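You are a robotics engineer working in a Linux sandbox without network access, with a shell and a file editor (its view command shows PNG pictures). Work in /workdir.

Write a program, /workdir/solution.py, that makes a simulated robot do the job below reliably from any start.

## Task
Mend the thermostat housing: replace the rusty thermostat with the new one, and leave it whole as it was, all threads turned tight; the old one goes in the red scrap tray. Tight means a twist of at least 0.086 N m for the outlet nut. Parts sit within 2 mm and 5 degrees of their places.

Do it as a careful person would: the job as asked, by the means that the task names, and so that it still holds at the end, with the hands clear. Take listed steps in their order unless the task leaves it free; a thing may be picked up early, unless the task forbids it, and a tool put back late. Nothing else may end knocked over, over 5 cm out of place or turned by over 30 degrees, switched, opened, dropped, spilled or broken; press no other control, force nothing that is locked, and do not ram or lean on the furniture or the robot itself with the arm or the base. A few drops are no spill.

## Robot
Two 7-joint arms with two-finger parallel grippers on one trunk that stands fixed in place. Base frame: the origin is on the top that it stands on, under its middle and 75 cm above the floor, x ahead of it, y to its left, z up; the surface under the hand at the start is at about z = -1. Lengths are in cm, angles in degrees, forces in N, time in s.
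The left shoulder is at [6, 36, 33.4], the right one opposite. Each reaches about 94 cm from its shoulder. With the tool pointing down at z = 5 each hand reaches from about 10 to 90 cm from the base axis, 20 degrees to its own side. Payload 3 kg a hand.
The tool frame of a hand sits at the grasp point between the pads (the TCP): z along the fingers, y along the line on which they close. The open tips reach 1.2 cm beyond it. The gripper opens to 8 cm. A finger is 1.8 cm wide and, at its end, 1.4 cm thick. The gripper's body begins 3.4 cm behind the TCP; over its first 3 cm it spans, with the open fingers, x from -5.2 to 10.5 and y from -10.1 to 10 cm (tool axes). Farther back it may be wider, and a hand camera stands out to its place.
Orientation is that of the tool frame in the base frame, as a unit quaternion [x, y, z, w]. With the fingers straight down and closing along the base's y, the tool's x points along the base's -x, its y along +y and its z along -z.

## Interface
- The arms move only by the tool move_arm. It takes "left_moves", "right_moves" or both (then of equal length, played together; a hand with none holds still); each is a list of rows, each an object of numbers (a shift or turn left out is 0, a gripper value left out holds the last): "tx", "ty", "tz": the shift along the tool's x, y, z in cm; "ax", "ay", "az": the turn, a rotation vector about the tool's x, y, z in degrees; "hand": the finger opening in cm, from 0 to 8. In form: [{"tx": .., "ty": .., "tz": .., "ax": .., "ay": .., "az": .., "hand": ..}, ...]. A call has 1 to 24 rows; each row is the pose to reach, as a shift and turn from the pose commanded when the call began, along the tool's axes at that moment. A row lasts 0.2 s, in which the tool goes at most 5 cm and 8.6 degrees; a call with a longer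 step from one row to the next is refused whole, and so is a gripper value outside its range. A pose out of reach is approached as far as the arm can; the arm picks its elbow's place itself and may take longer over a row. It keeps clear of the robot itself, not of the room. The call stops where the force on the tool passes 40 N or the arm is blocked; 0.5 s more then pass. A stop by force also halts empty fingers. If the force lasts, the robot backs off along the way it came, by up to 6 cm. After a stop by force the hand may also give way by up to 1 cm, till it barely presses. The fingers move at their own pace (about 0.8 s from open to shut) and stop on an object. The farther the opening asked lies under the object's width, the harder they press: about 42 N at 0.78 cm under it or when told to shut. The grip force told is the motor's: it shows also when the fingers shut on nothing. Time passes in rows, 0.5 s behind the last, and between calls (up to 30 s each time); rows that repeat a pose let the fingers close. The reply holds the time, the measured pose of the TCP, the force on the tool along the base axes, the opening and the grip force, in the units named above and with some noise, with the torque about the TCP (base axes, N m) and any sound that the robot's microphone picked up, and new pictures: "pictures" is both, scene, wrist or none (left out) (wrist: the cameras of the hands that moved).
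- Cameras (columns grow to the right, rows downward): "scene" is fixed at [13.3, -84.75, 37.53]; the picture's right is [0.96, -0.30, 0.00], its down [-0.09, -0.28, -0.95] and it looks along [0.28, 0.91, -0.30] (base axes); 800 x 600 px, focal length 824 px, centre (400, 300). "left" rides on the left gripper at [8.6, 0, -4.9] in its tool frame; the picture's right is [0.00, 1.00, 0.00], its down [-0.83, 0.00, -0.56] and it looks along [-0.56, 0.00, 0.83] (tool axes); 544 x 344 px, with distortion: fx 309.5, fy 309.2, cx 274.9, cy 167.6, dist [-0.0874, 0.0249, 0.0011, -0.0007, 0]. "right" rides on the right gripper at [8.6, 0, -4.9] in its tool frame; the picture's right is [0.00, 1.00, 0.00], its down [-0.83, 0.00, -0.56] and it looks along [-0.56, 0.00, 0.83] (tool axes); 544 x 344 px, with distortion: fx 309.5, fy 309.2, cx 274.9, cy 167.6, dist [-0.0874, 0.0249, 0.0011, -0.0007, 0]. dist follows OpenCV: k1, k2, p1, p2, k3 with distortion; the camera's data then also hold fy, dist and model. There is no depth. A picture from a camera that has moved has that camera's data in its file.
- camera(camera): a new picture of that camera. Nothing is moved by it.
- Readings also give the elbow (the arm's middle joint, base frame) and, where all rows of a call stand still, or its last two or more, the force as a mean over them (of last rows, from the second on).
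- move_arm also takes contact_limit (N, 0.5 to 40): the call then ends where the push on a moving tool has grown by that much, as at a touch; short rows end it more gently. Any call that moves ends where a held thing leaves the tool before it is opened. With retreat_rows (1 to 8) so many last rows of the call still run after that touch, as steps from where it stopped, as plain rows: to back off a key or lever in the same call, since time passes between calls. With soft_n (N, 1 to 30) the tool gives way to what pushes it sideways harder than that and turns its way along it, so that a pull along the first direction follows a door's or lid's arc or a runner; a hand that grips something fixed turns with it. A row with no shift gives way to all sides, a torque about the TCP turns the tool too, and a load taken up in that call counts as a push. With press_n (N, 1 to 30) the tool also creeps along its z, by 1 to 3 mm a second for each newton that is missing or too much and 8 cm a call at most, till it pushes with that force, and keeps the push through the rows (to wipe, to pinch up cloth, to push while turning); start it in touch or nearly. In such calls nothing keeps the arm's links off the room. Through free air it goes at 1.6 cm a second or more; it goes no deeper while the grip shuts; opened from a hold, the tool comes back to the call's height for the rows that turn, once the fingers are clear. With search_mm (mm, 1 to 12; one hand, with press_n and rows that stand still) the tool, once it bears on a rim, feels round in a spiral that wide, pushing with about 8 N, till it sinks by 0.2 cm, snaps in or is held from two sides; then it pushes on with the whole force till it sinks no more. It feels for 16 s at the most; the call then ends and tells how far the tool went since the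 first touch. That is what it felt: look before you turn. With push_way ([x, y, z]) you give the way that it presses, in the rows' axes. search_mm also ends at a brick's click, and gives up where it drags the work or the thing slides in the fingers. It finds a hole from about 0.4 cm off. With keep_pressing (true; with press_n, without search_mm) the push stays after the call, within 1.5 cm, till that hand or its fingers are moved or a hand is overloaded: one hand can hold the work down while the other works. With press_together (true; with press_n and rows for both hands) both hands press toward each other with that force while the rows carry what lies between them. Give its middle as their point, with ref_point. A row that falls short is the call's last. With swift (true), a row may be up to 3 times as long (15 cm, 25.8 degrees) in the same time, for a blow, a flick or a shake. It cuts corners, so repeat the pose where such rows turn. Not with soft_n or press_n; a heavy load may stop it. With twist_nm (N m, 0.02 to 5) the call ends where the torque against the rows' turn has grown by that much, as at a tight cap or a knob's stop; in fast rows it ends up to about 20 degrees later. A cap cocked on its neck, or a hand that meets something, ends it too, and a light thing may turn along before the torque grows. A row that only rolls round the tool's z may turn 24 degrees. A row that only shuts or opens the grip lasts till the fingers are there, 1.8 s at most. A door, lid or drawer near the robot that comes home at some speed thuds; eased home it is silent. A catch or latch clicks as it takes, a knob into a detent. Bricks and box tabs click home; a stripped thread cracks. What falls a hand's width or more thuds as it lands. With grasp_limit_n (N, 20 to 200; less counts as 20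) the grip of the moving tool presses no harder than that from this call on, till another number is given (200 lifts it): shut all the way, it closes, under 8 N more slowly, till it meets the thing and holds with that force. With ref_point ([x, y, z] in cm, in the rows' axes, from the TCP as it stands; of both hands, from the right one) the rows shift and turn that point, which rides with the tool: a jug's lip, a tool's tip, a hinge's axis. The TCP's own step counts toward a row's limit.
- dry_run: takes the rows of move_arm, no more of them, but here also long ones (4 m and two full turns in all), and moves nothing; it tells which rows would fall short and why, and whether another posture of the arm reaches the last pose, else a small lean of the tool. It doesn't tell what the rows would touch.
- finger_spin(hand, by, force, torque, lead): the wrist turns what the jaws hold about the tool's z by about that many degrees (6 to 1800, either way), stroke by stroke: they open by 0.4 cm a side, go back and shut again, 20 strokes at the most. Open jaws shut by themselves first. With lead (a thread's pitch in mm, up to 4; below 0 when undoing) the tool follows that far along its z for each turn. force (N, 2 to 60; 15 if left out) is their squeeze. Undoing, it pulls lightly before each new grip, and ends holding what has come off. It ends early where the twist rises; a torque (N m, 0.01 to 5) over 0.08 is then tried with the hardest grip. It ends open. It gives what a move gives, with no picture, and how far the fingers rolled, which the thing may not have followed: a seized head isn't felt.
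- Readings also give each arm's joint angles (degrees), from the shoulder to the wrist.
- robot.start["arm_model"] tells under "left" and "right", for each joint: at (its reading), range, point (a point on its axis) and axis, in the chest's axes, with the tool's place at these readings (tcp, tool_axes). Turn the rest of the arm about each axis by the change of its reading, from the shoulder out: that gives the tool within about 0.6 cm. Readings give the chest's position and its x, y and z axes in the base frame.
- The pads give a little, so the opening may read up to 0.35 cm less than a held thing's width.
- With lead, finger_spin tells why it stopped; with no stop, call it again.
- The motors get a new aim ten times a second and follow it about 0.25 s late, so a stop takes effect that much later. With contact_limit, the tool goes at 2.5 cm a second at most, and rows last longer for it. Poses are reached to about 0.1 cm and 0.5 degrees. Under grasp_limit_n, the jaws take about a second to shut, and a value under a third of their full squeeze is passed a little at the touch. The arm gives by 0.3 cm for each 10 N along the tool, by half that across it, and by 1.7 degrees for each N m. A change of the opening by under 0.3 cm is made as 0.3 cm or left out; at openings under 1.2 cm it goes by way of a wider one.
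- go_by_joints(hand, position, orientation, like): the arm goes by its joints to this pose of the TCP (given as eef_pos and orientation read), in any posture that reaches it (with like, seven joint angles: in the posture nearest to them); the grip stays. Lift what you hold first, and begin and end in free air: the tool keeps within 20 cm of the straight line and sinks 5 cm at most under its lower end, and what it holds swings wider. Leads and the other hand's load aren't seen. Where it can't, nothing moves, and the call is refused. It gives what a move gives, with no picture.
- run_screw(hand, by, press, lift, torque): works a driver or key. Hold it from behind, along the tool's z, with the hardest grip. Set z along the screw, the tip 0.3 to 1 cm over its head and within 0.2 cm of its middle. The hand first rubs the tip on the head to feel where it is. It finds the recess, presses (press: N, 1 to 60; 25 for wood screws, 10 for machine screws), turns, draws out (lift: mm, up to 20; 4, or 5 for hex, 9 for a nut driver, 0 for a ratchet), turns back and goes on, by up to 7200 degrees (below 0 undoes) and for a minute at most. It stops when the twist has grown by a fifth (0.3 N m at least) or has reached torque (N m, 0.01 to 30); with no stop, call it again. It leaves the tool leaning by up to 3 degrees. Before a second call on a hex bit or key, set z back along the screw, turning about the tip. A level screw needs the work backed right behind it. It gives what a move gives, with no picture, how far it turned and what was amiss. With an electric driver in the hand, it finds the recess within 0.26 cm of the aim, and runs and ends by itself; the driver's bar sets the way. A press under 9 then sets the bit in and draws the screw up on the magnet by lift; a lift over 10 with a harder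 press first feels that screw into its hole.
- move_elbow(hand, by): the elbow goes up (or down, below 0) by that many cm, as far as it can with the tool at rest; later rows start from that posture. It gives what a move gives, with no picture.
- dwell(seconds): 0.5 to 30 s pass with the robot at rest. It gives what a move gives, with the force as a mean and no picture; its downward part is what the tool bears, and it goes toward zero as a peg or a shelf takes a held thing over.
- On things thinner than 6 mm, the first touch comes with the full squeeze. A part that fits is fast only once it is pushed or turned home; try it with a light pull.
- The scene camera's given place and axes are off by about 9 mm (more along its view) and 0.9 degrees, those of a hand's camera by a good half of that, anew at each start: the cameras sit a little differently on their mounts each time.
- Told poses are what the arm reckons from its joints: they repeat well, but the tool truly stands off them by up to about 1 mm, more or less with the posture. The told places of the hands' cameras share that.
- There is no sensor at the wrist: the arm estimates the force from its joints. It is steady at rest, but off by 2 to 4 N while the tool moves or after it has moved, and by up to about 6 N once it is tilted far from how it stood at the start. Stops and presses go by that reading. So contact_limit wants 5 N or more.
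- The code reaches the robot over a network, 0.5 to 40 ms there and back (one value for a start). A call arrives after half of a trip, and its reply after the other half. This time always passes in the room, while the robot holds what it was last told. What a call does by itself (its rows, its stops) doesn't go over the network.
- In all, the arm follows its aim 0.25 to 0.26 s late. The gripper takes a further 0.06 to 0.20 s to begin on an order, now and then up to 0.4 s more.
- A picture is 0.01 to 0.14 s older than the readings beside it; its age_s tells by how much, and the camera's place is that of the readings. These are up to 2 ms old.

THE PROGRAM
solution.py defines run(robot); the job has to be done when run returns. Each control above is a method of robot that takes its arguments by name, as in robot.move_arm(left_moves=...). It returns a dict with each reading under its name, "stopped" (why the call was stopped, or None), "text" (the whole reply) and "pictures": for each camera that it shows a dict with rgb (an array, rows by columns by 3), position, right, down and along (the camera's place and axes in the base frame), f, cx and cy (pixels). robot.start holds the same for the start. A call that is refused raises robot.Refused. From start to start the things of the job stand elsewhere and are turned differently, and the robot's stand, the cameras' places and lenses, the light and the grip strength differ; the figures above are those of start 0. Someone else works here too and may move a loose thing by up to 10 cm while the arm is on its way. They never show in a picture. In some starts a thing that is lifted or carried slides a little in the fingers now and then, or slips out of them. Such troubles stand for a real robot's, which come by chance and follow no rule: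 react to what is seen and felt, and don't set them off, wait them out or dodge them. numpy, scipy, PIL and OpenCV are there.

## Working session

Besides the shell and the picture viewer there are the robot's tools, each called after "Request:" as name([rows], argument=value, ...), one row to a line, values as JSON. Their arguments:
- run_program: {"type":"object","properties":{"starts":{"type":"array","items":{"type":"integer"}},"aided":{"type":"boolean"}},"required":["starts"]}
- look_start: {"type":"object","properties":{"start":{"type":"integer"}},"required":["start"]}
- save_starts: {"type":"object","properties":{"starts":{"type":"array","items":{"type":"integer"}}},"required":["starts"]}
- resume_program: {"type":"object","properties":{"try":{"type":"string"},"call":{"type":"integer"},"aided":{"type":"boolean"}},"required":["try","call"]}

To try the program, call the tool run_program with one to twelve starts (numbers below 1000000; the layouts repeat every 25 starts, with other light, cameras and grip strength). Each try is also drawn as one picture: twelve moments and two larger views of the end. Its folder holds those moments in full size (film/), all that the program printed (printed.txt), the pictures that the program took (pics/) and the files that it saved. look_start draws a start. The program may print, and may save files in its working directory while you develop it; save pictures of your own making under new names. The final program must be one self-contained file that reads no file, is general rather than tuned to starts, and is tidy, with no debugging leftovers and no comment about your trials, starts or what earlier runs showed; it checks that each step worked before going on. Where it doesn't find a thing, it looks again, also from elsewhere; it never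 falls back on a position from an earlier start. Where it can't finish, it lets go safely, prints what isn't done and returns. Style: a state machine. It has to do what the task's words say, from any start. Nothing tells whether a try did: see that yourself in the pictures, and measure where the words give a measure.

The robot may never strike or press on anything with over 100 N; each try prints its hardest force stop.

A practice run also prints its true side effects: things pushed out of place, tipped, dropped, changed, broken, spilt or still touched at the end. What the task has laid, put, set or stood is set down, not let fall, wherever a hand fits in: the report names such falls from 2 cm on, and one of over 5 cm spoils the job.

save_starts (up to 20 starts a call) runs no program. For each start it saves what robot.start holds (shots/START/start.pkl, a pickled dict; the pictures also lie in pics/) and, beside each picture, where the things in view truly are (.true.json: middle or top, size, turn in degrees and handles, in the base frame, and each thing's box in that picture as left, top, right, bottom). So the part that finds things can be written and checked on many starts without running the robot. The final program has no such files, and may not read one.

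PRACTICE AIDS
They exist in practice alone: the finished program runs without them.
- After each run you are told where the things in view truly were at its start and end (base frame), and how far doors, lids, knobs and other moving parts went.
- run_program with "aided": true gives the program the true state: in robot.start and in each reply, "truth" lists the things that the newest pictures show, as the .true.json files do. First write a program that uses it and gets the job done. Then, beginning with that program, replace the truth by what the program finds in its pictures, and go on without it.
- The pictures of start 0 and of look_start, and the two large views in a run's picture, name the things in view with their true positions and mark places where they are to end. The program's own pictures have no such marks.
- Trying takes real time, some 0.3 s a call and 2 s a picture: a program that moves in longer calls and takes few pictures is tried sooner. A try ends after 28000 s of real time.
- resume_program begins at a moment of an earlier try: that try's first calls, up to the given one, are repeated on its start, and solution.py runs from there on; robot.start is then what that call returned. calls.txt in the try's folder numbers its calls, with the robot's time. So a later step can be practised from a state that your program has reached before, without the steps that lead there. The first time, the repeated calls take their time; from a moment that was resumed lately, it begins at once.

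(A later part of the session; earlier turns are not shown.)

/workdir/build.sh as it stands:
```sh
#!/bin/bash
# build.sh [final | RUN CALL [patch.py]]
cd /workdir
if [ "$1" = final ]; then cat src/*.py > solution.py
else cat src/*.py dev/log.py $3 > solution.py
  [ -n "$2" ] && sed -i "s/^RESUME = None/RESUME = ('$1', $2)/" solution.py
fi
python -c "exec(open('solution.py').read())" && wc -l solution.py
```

```bash
cd /workdir && ./build.sh final && rm -rf /tmp/src_b && cp -r src /tmp/src_b && cp solution.py /tmp/final_b.py && sed -n 1,480p solution.py
```

```text
2002 solution.py
"""Replace the rusty thermostat of a thermostat housing.

Lengths are in cm and angles in degrees. A tool pose is (x, y, z, yaw, tilt): the fingers point down at tilt 0,
the hand camera looks along the yaw, and the tilt is about the line on which the fingers close.
"""
from collections import Counter, namedtuple
from contextlib import suppress
from enum import Enum, auto
from functools import cache
from itertools import product

import cv2
import numpy as np
from scipy import ndimage
from scipy.spatial import ConvexHull
from scipy.spatial.transform import Rotation


# ---------------------------------------------------------------- the robot's shape

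SIDES = {'left': 1.0, 'right': -1.0}
SHOULDER = (6.0, 36.0)
# The frame of each link in that of the one before, from its two offsets and the cosine and sine of its twist.
LINKS = np.array([[(1, 0, 0, a), (0, c, -s, -s * d), (0, s, c, c * d), (0, 0, 0, 1)] for a, d, c, s in [
    (0, 33.4, 1, 0), (0, 0, 0, -1), (0, 31.6, 0, 1), (8.25, 0, 0, 1), (-8.25, 38.4, 0, -1), (0, 0, 0, 1),
    (8.8, 20.7, 0, 1)]])
JOINT_SIGN = np.array([1, 1, 1, -1, 1, -1, 1.0])
JOINT_ZERO = np.array([0, 0, 0, 0, 0, 180, 180.0])
# The sixth joint is kept above zero, where the wrist would flip over.
JOINT_LOW = np.array([-164, -99, -164, 6, -164, 0, -209.0])
JOINT_HIGH = np.array([164, 99, 164, 174, 164, 179, 119.0])
# Capsules as (link, one end, other end, radius); link 7 is the tool frame.
ARM_CAPSULES = [
    (0, (-10, 0, 0), (-2, 0, 1), 9.5), (0, (0, 0, 6), (0, 0, 20), 6.8),
    (1, (0, -1, -10), (0, -5, 0), 6.0), (1, (0, -7, 0), (0, 7, 0), 6.0),
    (2, (0, 0, 5), (0, -10, 1), 6.0), (2, (0, -12, 0), (0, -22, 0), 6.0),
    (3, (1, 0, -7), (8.25, 4, 0), 5.6), (4, (0, 0, -5.5), (0, 0, 5.5), 5.5), (4, (0, 0, 4), (-8.25, 8, 0), 5.6),
    (5, (0, 0, -28), (0, 0, -21), 5.6), (5, (0, 3, -18), (0, 5, -16), 4.5), (5, (0, 8, -13), (0, 9, -5), 3.2),
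    (5, (0, 8, 0), (0, 0, 0), 4.8), (6, (4, 0, 0), (8.8, 0, 0), 4.8), (6, (8.8, 4, 0), (8.8, -6, 0), 4.6),
    (7, (3, 0, -12.5), (6, 0, -12.5), 3.0), (7, (0, -7.7, -9.2), (0, 7.7, -9.2), 3.0),
    (7, (0, -8, -5.6), (0, 8, -5.6), 2.3), (7, (8.7, 0, -5.3), (8.7, 0, -5.3), 2.0),
    (7, (-4, -1.2, -5.9), (-4, 1.2, -5.9), 1.9), (7, (-3.6, 0, -9), (-3.6, 0, -9), 2.4)]
MAST_CAPSULES = [((0, 0, 1), (0, 0, 5), 5.0), ((-8, 0, 10), (4.3, 0, 10), 2.8), ((0, 0, 11), (-14, 0, 80), 1.8)]
# Balls that fill a finger, as (distance from its pad, place along the tool).
FINGER_BALLS, FINGER_RADIUS = ((0.6, 0.0), (1.3, -1.3), (1.3, -2.6)), 1.0
ARMS_APART = 2.5


def heading(angle):
    """The level unit vector(s) at this angle from the base's x."""
    angle = np.radians(angle)
    return np.stack([np.cos(angle), np.sin(angle)], -1)


def bearing(vector):
    return np.degrees(np.arctan2(vector[..., 1], vector[..., 0]))


def wrap(angle, period=360.0):
    return (angle + period / 2) % period - period / 2


def turn_z(angle):
    c, s = heading(angle)
    return np.array([[c, -s, 0], [s, c, 0], [0, 0, 1.0]])


def tool_axes(pose):
    """Rotation matrices of tool poses."""
    pose = np.asarray(pose, float)
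    yaw, tilt = np.radians(pose[..., 3]), np.radians(pose[..., 4])
    c, s, ct, st = np.cos(yaw), np.sin(yaw), np.cos(tilt), np.sin(tilt)
    return np.stack([np.stack([-c * ct, -s * ct, st], -1), np.stack([-s, c, 0 * c], -1),
                     np.stack([-c * st, -s * st, -ct], -1)], -1)


def riding(poses, points):
    """Where points of the tool frame are in each of the poses."""
    return poses[..., None, :3] + np.einsum('...ij,nj->...ni', tool_axes(poses), points)


def pose_of(frame):
    """The tool pose nearest to a frame."""
    return np.array([*frame[:3, 3], bearing(frame[:, 1]) - 90, np.degrees(np.arctan2(frame[2, 0], -frame[2, 2]))])


def link_frames(joints, side):
    """Frames of the links 0 to 7 for any batch of joint angles. The left arm is the right one's mirror image."""
    angles = np.radians(np.asarray(joints) * JOINT_SIGN + JOINT_ZERO)[..., None]
    steps = np.tile(LINKS, (*angles.shape[:-2], 1, 1, 1))
    steps[..., 0] = np.cos(angles) * LINKS[..., 0] + np.sin(angles) * LINKS[..., 1]
    steps[..., 1] = np.cos(angles) * LINKS[..., 1] - np.sin(angles) * LINKS[..., 0]
    frames = [np.zeros_like(steps[..., 0, :, :]) + np.diag([1, -SIDES[side], 1, 1])]
    frames[0][..., :2, 3] = SHOULDER[0], SIDES[side] * SHOULDER[1]
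    for i in range(len(LINKS)):
        frames.append(frames[-1] @ steps[..., i, :, :])
    frames[-1] = frames[-1] * [1, -SIDES[side], 1, 1]
    return np.stack(frames, -3)


def roll_out(joints, paths, side):
    """Joint angles along each of a batch of tool paths, and how far the tool falls short on them."""
    joints = np.tile(np.asarray(joints, float), (len(paths), 1))
    wanted = tool_axes(paths)
    track, short = [], []
    for k in range(paths.shape[1]):
        for attempt in range(3):
            frames = link_frames(joints, side)
            tool = frames[:, 7]
            turn = 0.5 * np.cross(tool[:, :3, :3], wanted[:, k], axis=1).sum(2)
            error = np.concatenate([(paths[:, k, :3] - tool[:, :3, 3]) / 30, turn], 1)
            if attempt == 2:
                break
            axes = frames[:, 1:, :3, 2] * (-SIDES[side] * JOINT_SIGN)[:, None]
            levers = np.cross(axes, tool[:, None, :3, 3] - frames[:, 1:, :3, 3]) / 30
            columns = np.concatenate([levers, axes], 2)
            gram = columns.transpose(0, 2, 1) @ columns + 1e-3 * np.eye(6)
            step = np.degrees(columns @ np.linalg.solve(gram, error[..., None]))[..., 0]
            joints = np.clip(joints + np.clip(step, -25, 25), JOINT_LOW, JOINT_HIGH)
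        track.append(joints)
        short.append(30 * np.linalg.norm(error, axis=1))
    return np.stack(track, 1), np.stack(short, 1)


def capsule_balls(capsules):
    """Rows of (link, x, y, z, radius) that fill the capsules."""
    balls = []
    for link, a, b, radius in capsules:
        count = 1 + int(np.ceil(np.linalg.norm(np.subtract(a, b)) / (1.3 * radius)))
        balls += [(link, *point, radius) for point in np.linspace(a, b, count)]
    return np.array(balls)


ARM_BALLS = capsule_balls([c for c in ARM_CAPSULES if c[0] >= 3])


def ball_centres(frames):
    own = frames[..., ARM_BALLS[:, 0].astype(int), :3, :]
    return np.einsum('...nij,nj->...ni', own[..., :3], ARM_BALLS[:, 1:4]) + own[..., 3]


def placed_capsules(joints, side, last_link=7):
    frames = link_frames(joints, side)
    return [(frames[link, :3] @ (*a, 1), frames[link, :3] @ (*b, 1), radius)
            for link, a, b, radius in ARM_CAPSULES if link <= last_link]


def capsule_distance(points, capsules):
    """Distance from each point to the nearest of the capsules."""
    columns = np.float32(points.reshape(-1, 3).T.copy())
    nearest = np.inf
    for a, b, radius in capsules:
        along, offset = np.float32(np.subtract(b, a)), columns - np.float32(a)[:, None]
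        offset -= along[:, None] * np.clip(along @ offset / (along @ along + 1e-9), 0, 1)
        nearest = np.minimum(nearest, np.sqrt((offset * offset).sum(0)) - radius)
    return nearest.reshape(points.shape[:-1])


def self_clearance(track, side, other_joints):
    """How far an arm stays from the mast, the other arm and its own column."""
    other = 'left' if side == 'right' else 'right'
    frames = link_frames(track, side)
    centres = ball_centres(frames)
    gaps = np.minimum(capsule_distance(centres, MAST_CAPSULES),
                      capsule_distance(centres, placed_capsules(other_joints, other)) - ARMS_APART) - ARM_BALLS[:, 4]
    outer = ARM_BALLS[:, 0] >= 6
    own = capsule_distance(centres[..., outer, :], placed_capsules(np.zeros(7), side, 0))
    shoulder = frames[..., 1, :3, :]
    local = (centres[..., outer, :] - shoulder[..., None, :, 3]) @ shoulder[..., :3]
    own = np.minimum(own, capsule_distance(local, [c[1:] for c in ARM_CAPSULES if c[0] == 1]))
    return np.minimum(gaps.min(-1), (own - ARM_BALLS[outer, 4]).min(-1)), centres


# ---------------------------------------------------------------- driving one arm

class Trouble(Exception):
    """A step did not work."""


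class OutOfReach(Trouble):
    """No hand gets to where a step needs it."""


class Bump(Trouble):
    """An arm has met something."""


def raised(pose, by):
    return np.add(pose, (0, 0, by, 0, 0))


def turned(pose, by):
    return np.add(pose, (0, 0, 0, by, 0))


def subdivide(path, step, turn):
    """The poses after the first one along a path, no more than step and turn apart."""
    poses = []
    for a, b in zip(path[:-1], path[1:]):
        change = np.subtract(b, a)
        count = max(np.linalg.norm(change[:3]) / step, np.linalg.norm(change[3:]) / turn)
        poses += list(np.linspace(a, b, 1 + max(1, int(np.ceil(count - 1e-6))))[1:])
    return poses


class Arm:
    """One arm: its newest readings and the pose it was last told to take."""

    def __init__(self, robot, side):
        self.robot, self.side, self.sign = robot, side, SIDES[side]
        self.mount, self.calibrated, self.table_colour = np.zeros(6), False, None
        self.read(robot.start)
        self.adopt()

    def read(self, reply):
        self.reply = reply
        self.position = np.array(reply[self.side + '_eef_pos'])
        self.axes = Rotation.from_quat(reply[self.side + '_orientation']).as_matrix()
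        self.frame = np.vstack([np.column_stack([self.axes, self.position]), (0, 0, 0, 1)])
        self.joints = np.array(reply[self.side + '_joint angles'])
        self.gap = reply[self.side + '_finger_gap']
        self.force = np.array(reply[self.side + '_wrist_force'])
        self.twist = reply[self.side + '_ft_torque'][2]
        return reply['stopped']

    def stands_at(self, pose, distance, angle):
        miss = Rotation.from_matrix(self.axes.T @ tool_axes(pose)).magnitude()
        return np.linalg.norm(self.position - pose[:3]) < distance and np.degrees(miss) < angle

    def adopt(self):
        """Go on from where the tool stands."""
        self.aim = self.position, self.axes
        self.pose = pose_of(self.frame)

    def rows(self, poses):
        position, axes = self.aim
        rows, before = [], np.zeros(3)
        for pose in poses:
            turn = Rotation.from_matrix(axes.T @ tool_axes(pose)).as_rotvec(degrees=True)
            long_way = turn * (1 - 360 / max(np.linalg.norm(turn), 1e-9))
            before = min(turn, long_way, key=lambda option: np.linalg.norm(option - before))
            values = [*(axes.T @ (pose[:3] - position)), *before]
            rows.append(dict(zip(('tx', 'ty', 'tz', 'ax', 'ay', 'az'), (round(float(v), 4) for v in values))))
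        return rows

    def play(self, poses, openings=None, **options):
        """Go through the poses, a row each. Returns why the arm stopped, or None."""
        for first in range(0, len(poses), 24):
            part = np.array(poses[first:first + 24])
            rows = self.rows(part)
            for row, opening in zip(rows, (openings or [])[first:]):
                row['hand'] = float(opening)
            stopped = self.read(self.robot.move_arm(**{self.side + '_moves': rows}, **options))
            if not stopped and not self.stands_at(part[-1], 1.5, 4.0):
                stopped = 'fell short'
            if stopped:
                self.adopt()
                return stopped
            self.pose = part[-1]
            self.aim = self.pose[:3], tool_axes(self.pose)
        return None

    def go(self, *path, opening=None, step=3.0, turn=7.5, **options):
        """Go along a path by so many cm and degrees a row. Returns why the arm stopped, or None."""
        path = np.array([self.pose, *path])
        path[1:, 3] -= 360 * np.round((path[1, 3] - path[0, 3]) / 360)
        poses = subdivide(path, step, turn)
        return self.play(poses, None if opening is None else [opening] * len(poses), **options)

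    def move(self, *path, **options):
        """Go along a path on which nothing is expected to stop the tool."""
        self.complain(self.go(*path, **options))

    def strive(self, pose, **options):
        """Go toward a pose as far as the arm reaches."""
        stopped = self.go(pose, **options)
        if stopped and 'force' in stopped:
            self.complain(stopped)

    def complain(self, stopped):
        if stopped:
            raise (Bump if 'force' in stopped else Trouble)(f'the {self.side} arm stopped: {stopped}')

    def lower(self, pose, step=0.5):
        """Go down to a pose slowly, ready to stop at a touch."""
        self.move(pose, step=step, contact_limit=14)

    def settle(self, pose, tolerance):
        """Go to a pose in free air and take out what the tool misses it by."""
        self.move(pose, step=1.0)
        for _ in range(8):
            miss = self.position - pose[:3]
            if np.linalg.norm(miss * (1, 1, 0.4)) < tolerance and self.stands_at(pose, 1.0, 0.6):
                break
            self.aim = self.aim[0] + 0.6 * miss, self.aim[1] if self.stands_at(pose, 1.0, 0.6) else self.axes
            self.move(pose)

    def jaws(self, opening, limit=200):
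        self.move(self.pose, opening=opening, grasp_limit_n=limit)
        return self.gap

    def reaches(self, path):
        try:
            reply = self.robot.dry_run(**{self.side + '_moves': self.rows(path)})
        except self.robot.Refused:
            return False
        return 'fall short' not in reply['text']

    def take_posture(self, joints):
        """Go to these joint angles through free air, in stages if they are far off."""
        for stage in np.linspace(self.joints, joints, 2 + int(abs(joints - self.joints)[:6].max() / 110))[1:]:
            tool = link_frames(stage, self.side)[7]
            stopped = self.read(self.robot.go_by_joints(
                hand=self.side, position=tool[:3, 3].tolist(), like=stage.tolist(),
                orientation=Rotation.from_matrix(tool[:3, :3]).as_quat().tolist()))
            self.adopt()
            self.complain(stopped)


# ---------------------------------------------------------------- the things' shapes

def frame_at(position, yaw=0.0):
    frame = np.eye(4)
    frame[:3, :3], frame[:3, 3] = turn_z(yaw), position
    return frame


def nudge(change):
    """The frame of a shift and a rotation vector in radians."""
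    frame = frame_at(change[:3])
    frame[:3, :3] = Rotation.from_rotvec(change[3:]).as_matrix()
    return frame


def carried(frame, points):
    return points @ frame[:3, :3].T + frame[:3, 3]


def within(frame, points):
    return (points - frame[:3, 3]) @ frame[:3, :3]


def angle_between(frame, other):
    return np.degrees(np.arccos(np.clip((np.trace(frame[:3, :3].T @ other[:3, :3]) - 1) / 2, -1, 1)))


class Solid:
    """A convex piece of one paint. Only the outline of a crisp one is measured."""

    def __init__(self, paint, corners, crisp=True):
        self.paint, self.corners, self.crisp = paint, np.asarray(corners, float), crisp
        self.faces = np.unique(ConvexHull(self.corners).equations.round(5), axis=0)
        self.centre = self.corners.mean(0)
        self.radius = np.linalg.norm(self.corners - self.centre, axis=1).max()

    def distance(self, points):
        """At least how far the points are from the solid."""
        return (points @ self.faces[:, :3].T + self.faces[:, 3]).max(-1)

    def hit(self, origin, rays):
        """How far each unit ray goes before it meets the solid."""
        lengths = np.full(len(rays), np.inf)
        toward = self.centre - origin
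        near = rays @ toward > np.sqrt(max(toward @ toward - self.radius ** 2, 0))
        if near.any():
            slope = rays[near] @ self.faces[:, :3].T + 1e-12
            reach = -(self.faces[:, :3] @ origin + self.faces[:, 3]) / slope
            enter, leave = np.where(slope < 0, reach, 0).max(1), np.where(slope > 0, reach, np.inf).min(1)
            lengths[near] = np.where(enter < leave, enter, np.inf)
        return lengths


def rings(profile, sides):
    around = heading(np.arange(sides) * 360 / sides)
    return np.concatenate([np.column_stack([radius * around, np.full(sides, z)]) for radius, z in profile])


def post(paint, *profile, at=(0, 0), sides=24, crisp=True):
    """An upright solid from (radius, height) pairs."""
    return Solid(paint, rings(profile, sides) + (*at, 0), crisp)


def spout(paint, *profile, angle, height, crisp=True):
    """A level solid from (radius, distance from the middle) pairs."""
    return Solid(paint, carried(frame_at((0, 0, height), angle), rings(profile, 16)[:, [2, 1, 0]]), crisp)


def block(paint, xs, ys, zs, crisp=True):
    return Solid(paint, [(x, y, z) for x in xs for y in ys for z in zs], crisp)


BULK_WAYS = np.vstack([rings(heading(np.array([0, 27, 60])), 8), (0, 0, 1)])

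# How high over a thing's bottom the fingertips stand, its width there, the jaws' opening, the angles that fit,
# and where beside the thing's axis they take it.
Grip = namedtuple('Grip', 'tips width opening yaws tilts beside',
                  defaults=[range(0, 360, 20), (0, -15, 15, -28, 30, 42, 52), (0, 0)])


class Thing:
    """Something rigid, the parts that it bears, and the frame in which it was last known to be."""

    def __init__(self, name, solids, frame=None, period=360, grip=None):
        self.name, self.own_solids, self.frame, self.period, self.grip = name, solids, frame, period, grip
        self.bear({})

    def bear(self, parts):
        """From now on it bears these parts, each in a frame relative to its own."""
        self.parts = parts
        self.solids = self.own_solids + [Solid(solid.paint, carried(frame, solid.corners), solid.crisp)
                                         for part, frame in parts.items() for solid in part.solids]
        self.corners = np.vstack([solid.corners for solid in self.solids])
        self.radius = np.linalg.norm(self.corners[:, :2], axis=1).max()
        extents = self.corners @ BULK_WAYS.T
        self.bulk, self.rim = extents.max(0), self.corners[extents.argmax(0)[BULK_WAYS[:, 2] == 0]]

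    def distance(self, points, closely=-np.inf):
        """Roughly how far the points are from its bulk; those that are closely by it, from its very solids."""
        local = within(self.frame, points)
        distances = np.sqrt(local ** 2 @ np.ones(3)) - self.bulk.max()
        near = distances < 12
        distances[near] = (BULK_WAYS @ local[near].T - self.bulk[:, None]).max(0)
        close = distances < closely
        distances[close] = np.min([solid.distance(local[close]) for solid in self.solids], 0)
        return distances

    def covers(self, other):
        """Whether another thing that is no larger has its place within this one's footprint."""
        beneath = np.array([[*other.place[:2], self.place[2] + 0.2]])
        return other is not self and other.radius <= self.radius and self.distance(beneath)[0] < 0

    @property
    def wide(self):
        return self.radius > 2

    @property
    def tall(self):
        return self.top - self.place[2] > 20

    @property
    def alike_all_round(self):
        return self.period <= 60

    @property
    def top(self):
        return carried(self.frame, self.corners)[:, 2].max()

    @property
    def place(self):
        return self.frame[:3, 3]

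    @property
    def yaw(self):
        return bearing(self.frame[:, 0])

    @property
    def lean(self):
        return np.degrees(np.arccos(np.clip(self.frame[2, 2], -1, 1)))


def first_hits(things, origin, targets):
    """For the rays toward the targets: the solids that they may meet, which one each meets (-1: none), and where."""
    rays = targets - origin
    rays /= np.linalg.norm(rays, axis=1, keepdims=True)
    solids, lengths = [], [np.full(len(rays), 1e6)]
    for thing in things:
        local = within(thing.frame, origin), rays @ thing.frame[:3, :3]
        solids += thing.solids
        lengths += [solid.hit(*local) for solid in thing.solids]
    return solids, np.argmin(lengths, 0) - 1, origin + np.min(lengths, 0)[:, None] * rays


STUD_ANGLES = np.array([0.0, 120.0, 240.0])
STUDS = 5.0 * heading(STUD_ANGLES)
THERMOSTAT_SEAT, OUTLET_SEAT, NUT_SEAT, STUD_TOP = 2.2, 5.2, 7.2, 8.3
PITCH, THREAD_FLATS = 0.125, 36
TRAY_FLOOR = 0.4
NUT_PINCH, NUT_SLACK = 1.1, 1.85
NUT_RESTS = (0, 98, 180)
ROUND = 1
```

```bash
cd /workdir && sed -n 480,830p solution.py
```

```text
ROUND = 1


def webs(paint, zs):
    corners = block(paint, (3.3, 4.3), (-0.3, 0.3), zs).corners
    return [Solid(paint, corners @ turn_z(angle).T, crisp=False) for angle in STUD_ANGLES]


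def thermostat_solids(metal, rubber):
    return [post(metal, (1.4, 0), (1.4, 2.6), crisp=False), post(rubber, (2.7, 2.6), (2.7, 2.83), sides=36),
            post(metal, (2.37, 2.83), (2.37, 2.85), sides=36), post(metal, (1.0, 2.83), (1.0, 3.9), (0.82, 4.1))]


def tray_walls(distance, half_length, angles):
    corners = [(distance + radius * x, side * (half_length + radius * y), z)
               for radius, z in ((0.6, 0), (1.2, 3)) for x, y in heading([0, 30, 60]) for side in (1, -1)]
    return [Solid('red', corners @ turn_z(angle).T) for angle in angles]


def finger_solids(gap):
    solids = []
    for ys in np.outer([1, -1], gap / 2 + np.array([0, 0.4, 0.94, 1.43, 2.2])):
        solids += [block('black', (-0.87, 0.87), ys[:2], (-3, 1), crisp=False),
                   block('black', (-0.87, 0.87), ys[1:3], (-3, 1)), block('grey', (-0.87, 0.87), ys[2:4], (-0.6, 1)),
                   block('grey', (-1, 1), ys[2::2], (-3, -0.6), crisp=False)]
    return solids


HOUSING = [block('black', (-4.4, 6.1), (-6.4, 6.4), (0, 0.6), crisp=False),
           block('grey', (-4.5, 6.2), (-6.5, 6.5), (0.6, 0.65)), post('grey', (3.47, 0.65), (3.47, 4.8), sides=36),
           *(Solid('grey', [(*3.47 * heading(first + angle), z) for angle in range(0, 61, 10) for z in (4.8, 5.2)])
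             for first in range(0, 360, 60)),
           spout('grey', (1.41, 3), (1.41, 7.5), angle=180, height=2.8),
           spout('grey', (0.9, 3), (0.9, 8), angle=-60, height=2.8),
           spout('brass', (1.0, 3.3), (1.0, 4.6), angle=60, height=2.8, crisp=False),
           spout('green', (0.75, 4.6), (0.75, 6.62), angle=60, height=2.8), *webs('grey', (0.65, 4.8)),
           *(post('grey', (0.92, 0.65), (0.92, 5.2), at=stud) for stud in STUDS),
           *(post('grey', (0.39, 5.2), (0.39, 8.1), (0.26, STUD_TOP), at=stud, sides=16) for stud in STUDS)]
OUTLET = [post('black', (3.49, 0), (3.49, 0.6), sides=36), post('black', (2.45, 0.6), (2.45, 1.7)),
          post('black', (1.6, 1.7), (1.6, 5.5)), post('black', (1.71, 5.5), (1.59, 6)), *webs('black', (0, 1.2)),
          *(post('black', (0.92, 0), (0.92, 2), at=stud) for stud in STUDS)]
NUT = [post('brass', (0.8, 0), (0.85, 0.12)),
       Solid('brass', np.vstack([rings([(0.75, 0.12), (0.75, 1.0)], 6), rings([(0.62, 1.1)], 18)]))]
TRAY = [block('red', (-6.6, 6.6), (-4.6, 4.6), (0, TRAY_FLOOR), crisp=False),
        *tray_walls(6.3, 4.3, (0, 180)), *tray_walls(4.3, 6.3, (90, 270))]
LEAFLET = [Solid('print', [(x, y, z) for y in (-21, 21) for x, z in ((0, 0), (0.3, 0), (13.6, 26.5))]),
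           block('print', (0.3, 19.3), (-21, 21), (0, 0.3), crisp=False)]


# ---------------------------------------------------------------- seeing

# Mean and spread of log(red / green), log(blue / green) and log brightness, each relative to the blue table top.
PAINTS = {
    'table': ((0.0, 0.0, -0.1), (0.06, 0.055, 0.5)),
    'grey': ((0.20, -0.24, 0.45), (0.06, 0.07, 0.40)),
    'black': ((0.19, -0.20, -0.9), (0.08, 0.09, 0.45)),
    'brass': ((0.38, -0.85, 0.25), (0.08, 0.22, 0.5)),
    'rust': ((0.75, -0.7, -0.15), (0.18, 0.2, 0.5)),
    'green': ((-0.85, -0.85, 0.0), (0.35, 0.25, 0.5)),
    'red': ((1.4, -0.25, -0.4), (0.35, 0.15, 0.55))}
MIXES = {'print': {'grey': 1, 'black': 1}, 'rubber': {'grey': 0.5, 'black': 1}, 'brown': {'rust': 1, 'brass': 1}}
LOOKALIKES = {'grey': ('grey', 'rubber'), 'black': ('black', 'rubber'),
              'brass': ('brass', 'brown'), 'brown': ('brass', 'brown')}
# Print differs from the floor and the walls by this much fine detail in its log brightness.
PRINT_DETAIL = 0.05
MOUNT_LEEWAY = np.array([0.4, 0.4, 0.8, 0.008, 0.008, 0.008])


class Picture:
    """A hand camera's picture, with the odds of each paint at each pixel."""

    def __init__(self, shot, arm, body):
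        self.arm = arm
        self.told = frame_at(shot['position'])
        self.told[:3, :3] = np.column_stack([shot['right'], shot['down'], shot['along']])
        self.focus, self.centre = np.array([shot['f'], shot['fy']]), np.array([shot['cx'], shot['cy']])
        self.distortion = shot['dist']
        self.fingers = Thing('fingers', finger_solids(arm.gap), arm.frame)
        self.rgb = cv2.GaussianBlur(np.float32(shot['rgb']), (0, 0), 0.7)
        red, green, blue = np.moveaxis(np.log(self.rgb + 4), 2, 0)
        colour = np.stack([red - green, blue - green, (red + green + blue) / 3], -1)
        known = arm.table_colour
        blueness = np.percentile((blue - red)[green > 3.5], 88) if known is None else known[1] - known[0]
        bluish = (blue - red > blueness - 0.15) & (green > 3.5)
        if known is None or bluish.mean() > 0.03:
            arm.table_colour = np.median(colour[bluish], 0)
        colour -= arm.table_colour
        odds = [(1 + (((colour - np.float32(mean)) / np.float32(spread)) ** 2).sum(2) / 8) ** -5.5 / np.prod(spread)
                for mean, spread in PAINTS.values()]
        self.odds = dict(zip(PAINTS, np.float32(odds / (sum(odds) + 1e-3))))
        for mix, shares in MIXES.items():
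            self.odds[mix] = sum(share * self.odds[paint] for paint, share in shares.items())
        detail = abs(green - cv2.blur(green, (9, 9))) * cv2.erode(self.odds['print'], np.ones((9, 9)))
        self.odds['print'] *= np.clip(cv2.blur(detail, (61, 61)) / PRINT_DETAIL, 0, 1) ** 2
        self.clear = np.ones(self.rgb.shape[:2], np.float32)
        ball = rings([(0.5, -1), (1.1, -0.4), (1.1, 0.4), (0.5, 1)], 8)
        for a, b, radius in body:
            self.hide(np.vstack([a + radius * ball, b + radius * ball]))
        self.beside_robot = self.clear > 0
        for solid in self.fingers.solids:
            self.hide(carried(arm.frame, solid.corners * (1, 1, 1.3)))

    def hide(self, corners):
        corners = corners[within(self.frame, corners)[:, 2] > 1]
        if len(corners):
            cv2.fillConvexPoly(self.clear, cv2.convexHull(np.int32(self.pixels(corners))), 0)

    def hide_thing(self, thing, paints=None):
        for solid in thing.solids:
            if paints is None or solid.paint in paints:
                self.hide(carried(thing.frame, solid.corners))

    @property
    def frame(self):
        return self.told @ nudge(self.arm.mount)

    def pixels(self, points):
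        local = within(self.frame, points)
        x, y = np.moveaxis(local[..., :2] / np.maximum(local[..., 2:], 0.1), -1, 0)
        k1, k2, p1, p2, _ = self.distortion
        r2 = np.minimum(x * x + y * y, 2)
        scale = 1 + k1 * r2 + k2 * r2 * r2 + 2 * (p1 * np.clip(y, -2, 2) + p2 * np.clip(x, -2, 2))
        return np.stack([x * scale + p2 * r2, y * scale + p1 * r2], -1) * self.focus + self.centre

    def shows(self, points, margin=4):
        pixels = self.pixels(points)
        inside = np.clip(pixels, margin, np.subtract(self.rgb.shape[1::-1], 1 + margin))
        beside_robot = self.beside_robot[np.int32(inside[..., 1]), np.int32(inside[..., 0])]
        at_hand = np.linalg.norm(points - self.fingers.place, axis=-1) < 5
        return (pixels == inside).all(-1) & (beside_robot | at_hand)

    def outline(self, thing, others, spacing):
        """Points on a thing's visible outline, the step of one pixel outward at each, and the paint inside."""
        camera = self.frame
        points, steps, owners = [np.zeros((0, 3))], [np.zeros((0, 3))], []
        for index, solid in enumerate(thing.solids):
            corners = carried(thing.frame, solid.corners)
            local = within(camera, corners)
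            if not solid.crisp or local[:, 2].min() < 0.5:
                continue
            flat = local[:, :2] / local[:, 2:] * self.focus
            hull = cv2.convexHull(np.float32(flat), returnPoints=False)[:, 0]
            after = np.roll(hull, -1)
            lengths = np.minimum(np.linalg.norm(flat[after] - flat[hull], axis=1), 600)
            along = np.interp(np.arange(0.5, lengths.sum(), spacing), np.r_[0, lengths.cumsum()], range(len(hull) + 1))
            edge = along.astype(int)
            tangents = corners[after[edge]] - corners[hull[edge]]
            found = corners[hull[edge]] + (along - edge)[:, None] * tangents
            outward = np.cross(tangents, found - camera[:3, 3])
            size = within(camera, found)[:, 2:] / self.focus[0]
            points.append(found)
            steps.append(size * outward / np.linalg.norm(outward, axis=1, keepdims=True))
            owners += [index] * len(found)
        points, steps, owners = np.concatenate(points), np.concatenate(steps), np.array(owners, int)
        seen = self.shows(points)
        points, steps, owners = points[seen], steps[seen], owners[seen]
        targets = np.concatenate([points + offset * steps for offset in (-0.5, 0.5, 2.5)])
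        solids, met, _ = first_hits([thing, *others], camera[:3, 3], targets)
        paints = np.array([solid.paint for solid in solids] + [''])
        inner, outer, beyond = met.reshape(3, -1)
        keep = (inner == owners) & (paints[outer] != paints[owners]) & (paints[beyond] == paints[outer])
        return points[keep], steps[keep], paints[owners[keep]]

    def edges(self, points, steps, paints, reach):
        """How many pixels outward of each outline point the picture has its edge, and how sure that is."""
        offsets = np.arange(-reach - 3, reach + 4)
        where = np.float32(self.pixels(points[:, None] + offsets[:, None] * steps[:, None]))
        colours = cv2.remap(self.rgb, where, None, cv2.INTER_LINEAR, borderMode=cv2.BORDER_REPLICATE)
        odds = np.zeros(where.shape[:2])
        for paint in set(paints):
            odds[paints == paint] = cv2.remap(self.odds[paint], where[paints == paint], None, cv2.INTER_LINEAR)
        slope = np.linalg.norm(colours[:, 3:-1] - colours[:, 1:-3], axis=2)
        before, here, after = slope[:, :-2], slope[:, 1:-1], slope[:, 2:]
        inside, outside = np.maximum(odds[:, :-6], odds[:, 1:-5]), np.minimum(odds[:, 5:-1], odds[:, 6:])
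        sure = (here > before) * (here >= after) * here / (here + 10) * np.clip(1.5 * (inside - outside), 0, 1)
        best = np.arange(len(points)), np.argmax(sure / (1 + (offsets[3:-3] / reach) ** 2), 1)
        shift = 0.5 * (after - before)[best] / np.maximum((2 * here - before - after)[best], 1e-3)
        return offsets[3:-3][best[1]] + np.clip(shift, -0.5, 0.5), sure[best]


def levers(frame, points, ways):
    """How far the points go along their ways for each shift and turn of a frame that carries them."""
    ways = ways @ frame[:3, :3]
    return np.hstack([ways, np.cross(within(frame, points), ways)])


def align(pictures, thing, others, freedom, yaw=0.0, calibrate=False, reaches=(10, 6, 4, 3, 2), lax=1.0):
    """Move a thing till its outline lies on the pictures' edges. Returns the share that does.

    The freedom is how far it may shift and turn, along level axes at the yaw. Calibrating also moves the camera.
    """
    arm = pictures[0].arm
    frame, pivot = thing.frame, frame_at(thing.place, yaw)
    leeway = np.r_[freedom[:3], np.radians(freedom[3:]), MOUNT_LEEWAY * calibrate]
    change, share = np.r_[np.zeros(6), arm.mount * calibrate], 0.0
    for reach in reaches:
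        rows, misses, weights, slack = [], [], [], []
        for picture in pictures:
            jobs = [(thing, [*others, picture.fingers], 1)] + [(picture.fingers, [], 0)] * calibrate
            for measured, hiding, moves in jobs:
                points, steps, paints = picture.outline(measured, hiding, 3.0)
                if len(points):
                    miss, sure = picture.edges(points, steps, paints, reach)
                    gain = steps / (steps ** 2).sum(1, keepdims=True)
                    rows.append(np.hstack([moves * levers(pivot, points, gain), -levers(picture.frame, points, gain)]))
                    misses.append(miss)
                    weights.append(sure)
                    slack.append(1.0 + 0.04 * np.linalg.norm(gain, axis=1))
        if sum(map(len, rows)) < 10:
            return 0.0
        rows, misses, weights = np.concatenate(rows), np.concatenate(misses), np.concatenate(weights)
        wanted, scaled, left = misses + rows @ change, rows * leeway, misses
        for scale in reach * np.array([1, 0.5, 0.3, 0.3]):
            weighted = scaled.T * weights / (1 + (left / scale) ** 2) ** 2 / 2.0
            change = leeway * np.linalg.solve(weighted @ scaled + np.eye(12), weighted @ wanted)
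            left = wanted - rows @ change
        share = np.mean((abs(left) < lax * np.concatenate(slack)) & (weights > 0.15))
        thing.frame = pivot @ nudge(change[:6]) @ np.linalg.inv(pivot) @ frame
        if calibrate:
            arm.mount = change[6:]
    return share


def plan_view(pictures, points, paints):
    """The odds of each paint at a grid of points, over all the pictures that show them."""
    total, count = [0.015] * len(paints), 0.1
    for picture in pictures:
        where = np.float32(picture.pixels(points))
        shown = cv2.remap(picture.clear, where, None, cv2.INTER_NEAREST)
        total = [known + shown * cv2.remap(picture.odds[paint], where, None, cv2.INTER_LINEAR)
                 for known, paint in zip(total, paints)]
        count = count + shown
    return [known / count for known in total]


def probes(thing, eye, ground):
    """Points on a thing and on the ground round it as seen from the eye, and their paints."""
    corners = carried(thing.frame, thing.corners)
    floor = corners[:, 2].min()
    shadow = (eye + (corners - eye) * (eye[2] - floor) / (eye[2] - corners[:, 2:]))[:, :2]
    margin = 0.16 * np.ptp(shadow, axis=0)
    xs, ys = np.linspace(shadow.min(0) - margin, shadow.max(0) + margin, 30).T
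    targets = np.stack([*np.meshgrid(xs, ys), np.full((30, 30), floor)], -1).reshape(-1, 3)
    solids, met, points = first_hits([thing], eye, targets)
    away, nearest = ndimage.distance_transform_edt(met.reshape(30, 30) < 0, return_indices=True)
    heights = points.reshape(30, 30, 3)[tuple(nearest)].reshape(-1, 3)[:, 2:]
    keep = (away.ravel() < 3.2) & (away.ravel() != 1)
    points = eye + (targets - eye) * (eye[2] - heights) / (eye[2] - floor)
    return points[keep], [solids[index].paint if index >= 0 else ground for index in met[keep]]


def likely_frames(pictures, thing, frames, span, cell, ground, count):
    """The best matches of a thing's paints among the frames, each shifted by up to span in x and y."""
    centre = frames[0][:3, 3]
    eye = pictures[0].frame[:3, 3] if len(pictures) == 1 else centre + (0, 0, 200)
    sets = [probes(Thing(thing.name, thing.solids, frame), eye, ground) for frame in frames]
    sets = [(np.int32(np.round((points - centre) / (cell, cell, 2 * cell))), paints) for points, paints in sets]
    pad = max(abs(cells[:, :2]).max() for cells, _ in sets)
    half = np.int32(np.divide(span, cell))
    grid = np.stack(np.meshgrid(*(cell * np.arange(-n - pad, n + pad + 1) for n in half), 0, indexing='ij'), -1)
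    wanted = {(level, paint) for cells, paints in sets for level, paint in zip(cells[:, 2], paints)}
    layers = {}
    for level in {level for level, _ in wanted}:
        keys = [key for key in wanted if key[0] == level]
        points = grid[:, :, 0] + centre + (0, 0, 2 * cell * level)
        layers.update(zip(keys, plan_view(pictures, points, [paint for _, paint in keys])))
    scores = []
    for cells, paints in sets:
        sums = {paint: np.zeros(2 * half + 1, np.float32) for paint in set(paints)}
        for (i, j, level), paint in zip(cells + (pad, pad, 0), paints):
            sums[paint] += layers[level, paint][i:i + 2 * half[0] + 1, j:j + 2 * half[1] + 1]
        scores.append(np.average([np.log(0.05 + total / paints.count(paint)) for paint, total in sums.items()], 0,
                                 [min(paints.count(paint), 8) for paint in sums]))
    scores, found = np.array(scores), []
    for _ in range(count):
        k, i, j = np.unravel_index(scores.argmax(), scores.shape)
        found.append((np.exp(scores[k, i, j]), frame_at((*cell * ((i, j) - half), 0)) @ frames[k]))
        for layer, frame in zip(scores, frames):
            if angle_between(frame, frames[k]) < 35:
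                cv2.circle(layer, (int(j), int(i)), int(0.6 * thing.radius / cell), -9, -1)
    return found


def spot(pictures, thing, frames, span, others, count, rise=0.0):
    """Put a thing where its paints and its outline match best, but not within another. Returns how well they do."""
    cell, reaches, results = 0.25 * thing.radius ** 0.5, np.geomspace(10 + thing.radius / 1.5, 3, 5, dtype=int), []
    for score, thing.frame in likely_frames(pictures, thing, frames, span, cell, 'table', count):
        if not results or score > 0.7 * results[0][1]:
            share = align(pictures, thing, others, (2, 2, rise, 0, 0, 10), reaches=reaches)
            if not any(other.covers(thing) for other in others):
                results.append((share * score, score, thing.frame))
    match, _, thing.frame = max(results, key=lambda result: result[0], default=(0, 0, frames[0]))
    return match


def likely_places(pictures, part, others, low, high):
    """The places in a box where the pictures show most of a part's paint that is not another thing's."""
    paint = part.solids[0].paint
    for picture, thing in product(pictures, others):
        picture.hide_thing(thing, ('print', *LOOKALIKES[paint]))
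    cell = 0.3 * part.radius ** 0.5
    grid = np.stack(np.meshgrid(*(np.arange(*ends, cell) for ends in zip(low, high)), indexing='ij'), -1)
    votes = np.prod([0.2 + plan_view([picture], grid.reshape(len(grid), -1, 3), [paint])[0] for picture in pictures], 0)
    votes = ndimage.gaussian_filter(votes.reshape(grid.shape[:3]), 0.4 * part.radius / cell, mode='constant')
    peaks = votes == ndimage.maximum_filter(votes, 5)
    return grid[peaks][np.argsort(-votes[peaks])[:30]]


def tumble(pictures, part, others, place, table):
    """Turn a part about a place into the way that it lies in the pictures. Returns how well it matches them."""
    place = (*place[:2], max(place[2], table + 0.4 * part.radius))
    leans, sway = (range(0, 181, 30), 20) if part.wide or place[2] > table + 1.5 else (NUT_RESTS, 2)

    def match(reaches, lax=1.0):
        share = align(pictures, part, others, (1, 1, 1, sway, sway, 20), reaches=reaches, lax=lax)
        return share * (carried(part.frame, part.corners)[:, 2].min() > table - 0.5)

    rough, fine = [], []
    for lean, roll in product(leans, range(0, part.period, 30)):
        for way in np.linspace(0, 360, max(1, round(12 * heading(lean)[1])), endpoint=False):
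            turn = frame_at(place, way) @ nudge([0, 0, 0, 0, np.radians(lean), 0]) @ frame_at(0, roll)
            part.frame = turn @ frame_at(-part.corners.mean(0))
            rough.append((match((16, 10, 6, 4)), part.frame))
    for _, part.frame in sorted(rough, key=lambda result: -result[0])[:10]:
        fine.append((match((6, 4, 3, 2, 2), lax=0.35), part.frame))
    _, part.frame = max(fine, key=lambda result: result[0])
    return match([2])


def seat_camera(pictures):
    """Find roughly how the camera sits on its mount, from the fingers that it shows."""
    arm, fingers = pictures[0].arm, pictures[0].fingers
    shifts = np.mgrid[-1.4:1.5:0.1, -1.4:1.5:0.1, -2.4:2.5:0.15].reshape(3, -1).T
    points, steps, paints = pictures[0].outline(fingers, [], 12)
    scores = np.zeros(len(shifts))
    for point, step, paint in zip(points, steps, paints):
        moved = point - shifts @ pictures[0].frame[:3, :3].T
        where = np.float32(pictures[0].pixels(np.stack([moved - 3 * step, moved + 3 * step])))
        for picture in pictures:
            inside, outside = cv2.remap(picture.odds[paint], where, None, cv2.INTER_LINEAR, None, cv2.BORDER_REPLICATE)
            scores += inside * (1.2 - outside)
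    arm.mount = np.r_[arm.mount[:3] + shifts[scores.argmax()], np.zeros(3)]


# ---------------------------------------------------------------- getting about and finding things

# Joint angles from where an arm begins its work to where it waits; it swings folded up, clear of the walls.
SWING = np.array([[60, -22, 0, 135, 0, 67, 0], [20, -45, 0, 158, 0, 67, 0],
                  [-80, -45, 0, 158, 0, 67, 0], [-90, 0, 0, 110, 0, 70, 0.0]])
READY, ASIDE = SWING[0], SWING[-1]
HUB = np.array([26.0, 0.0, 24.0])
```

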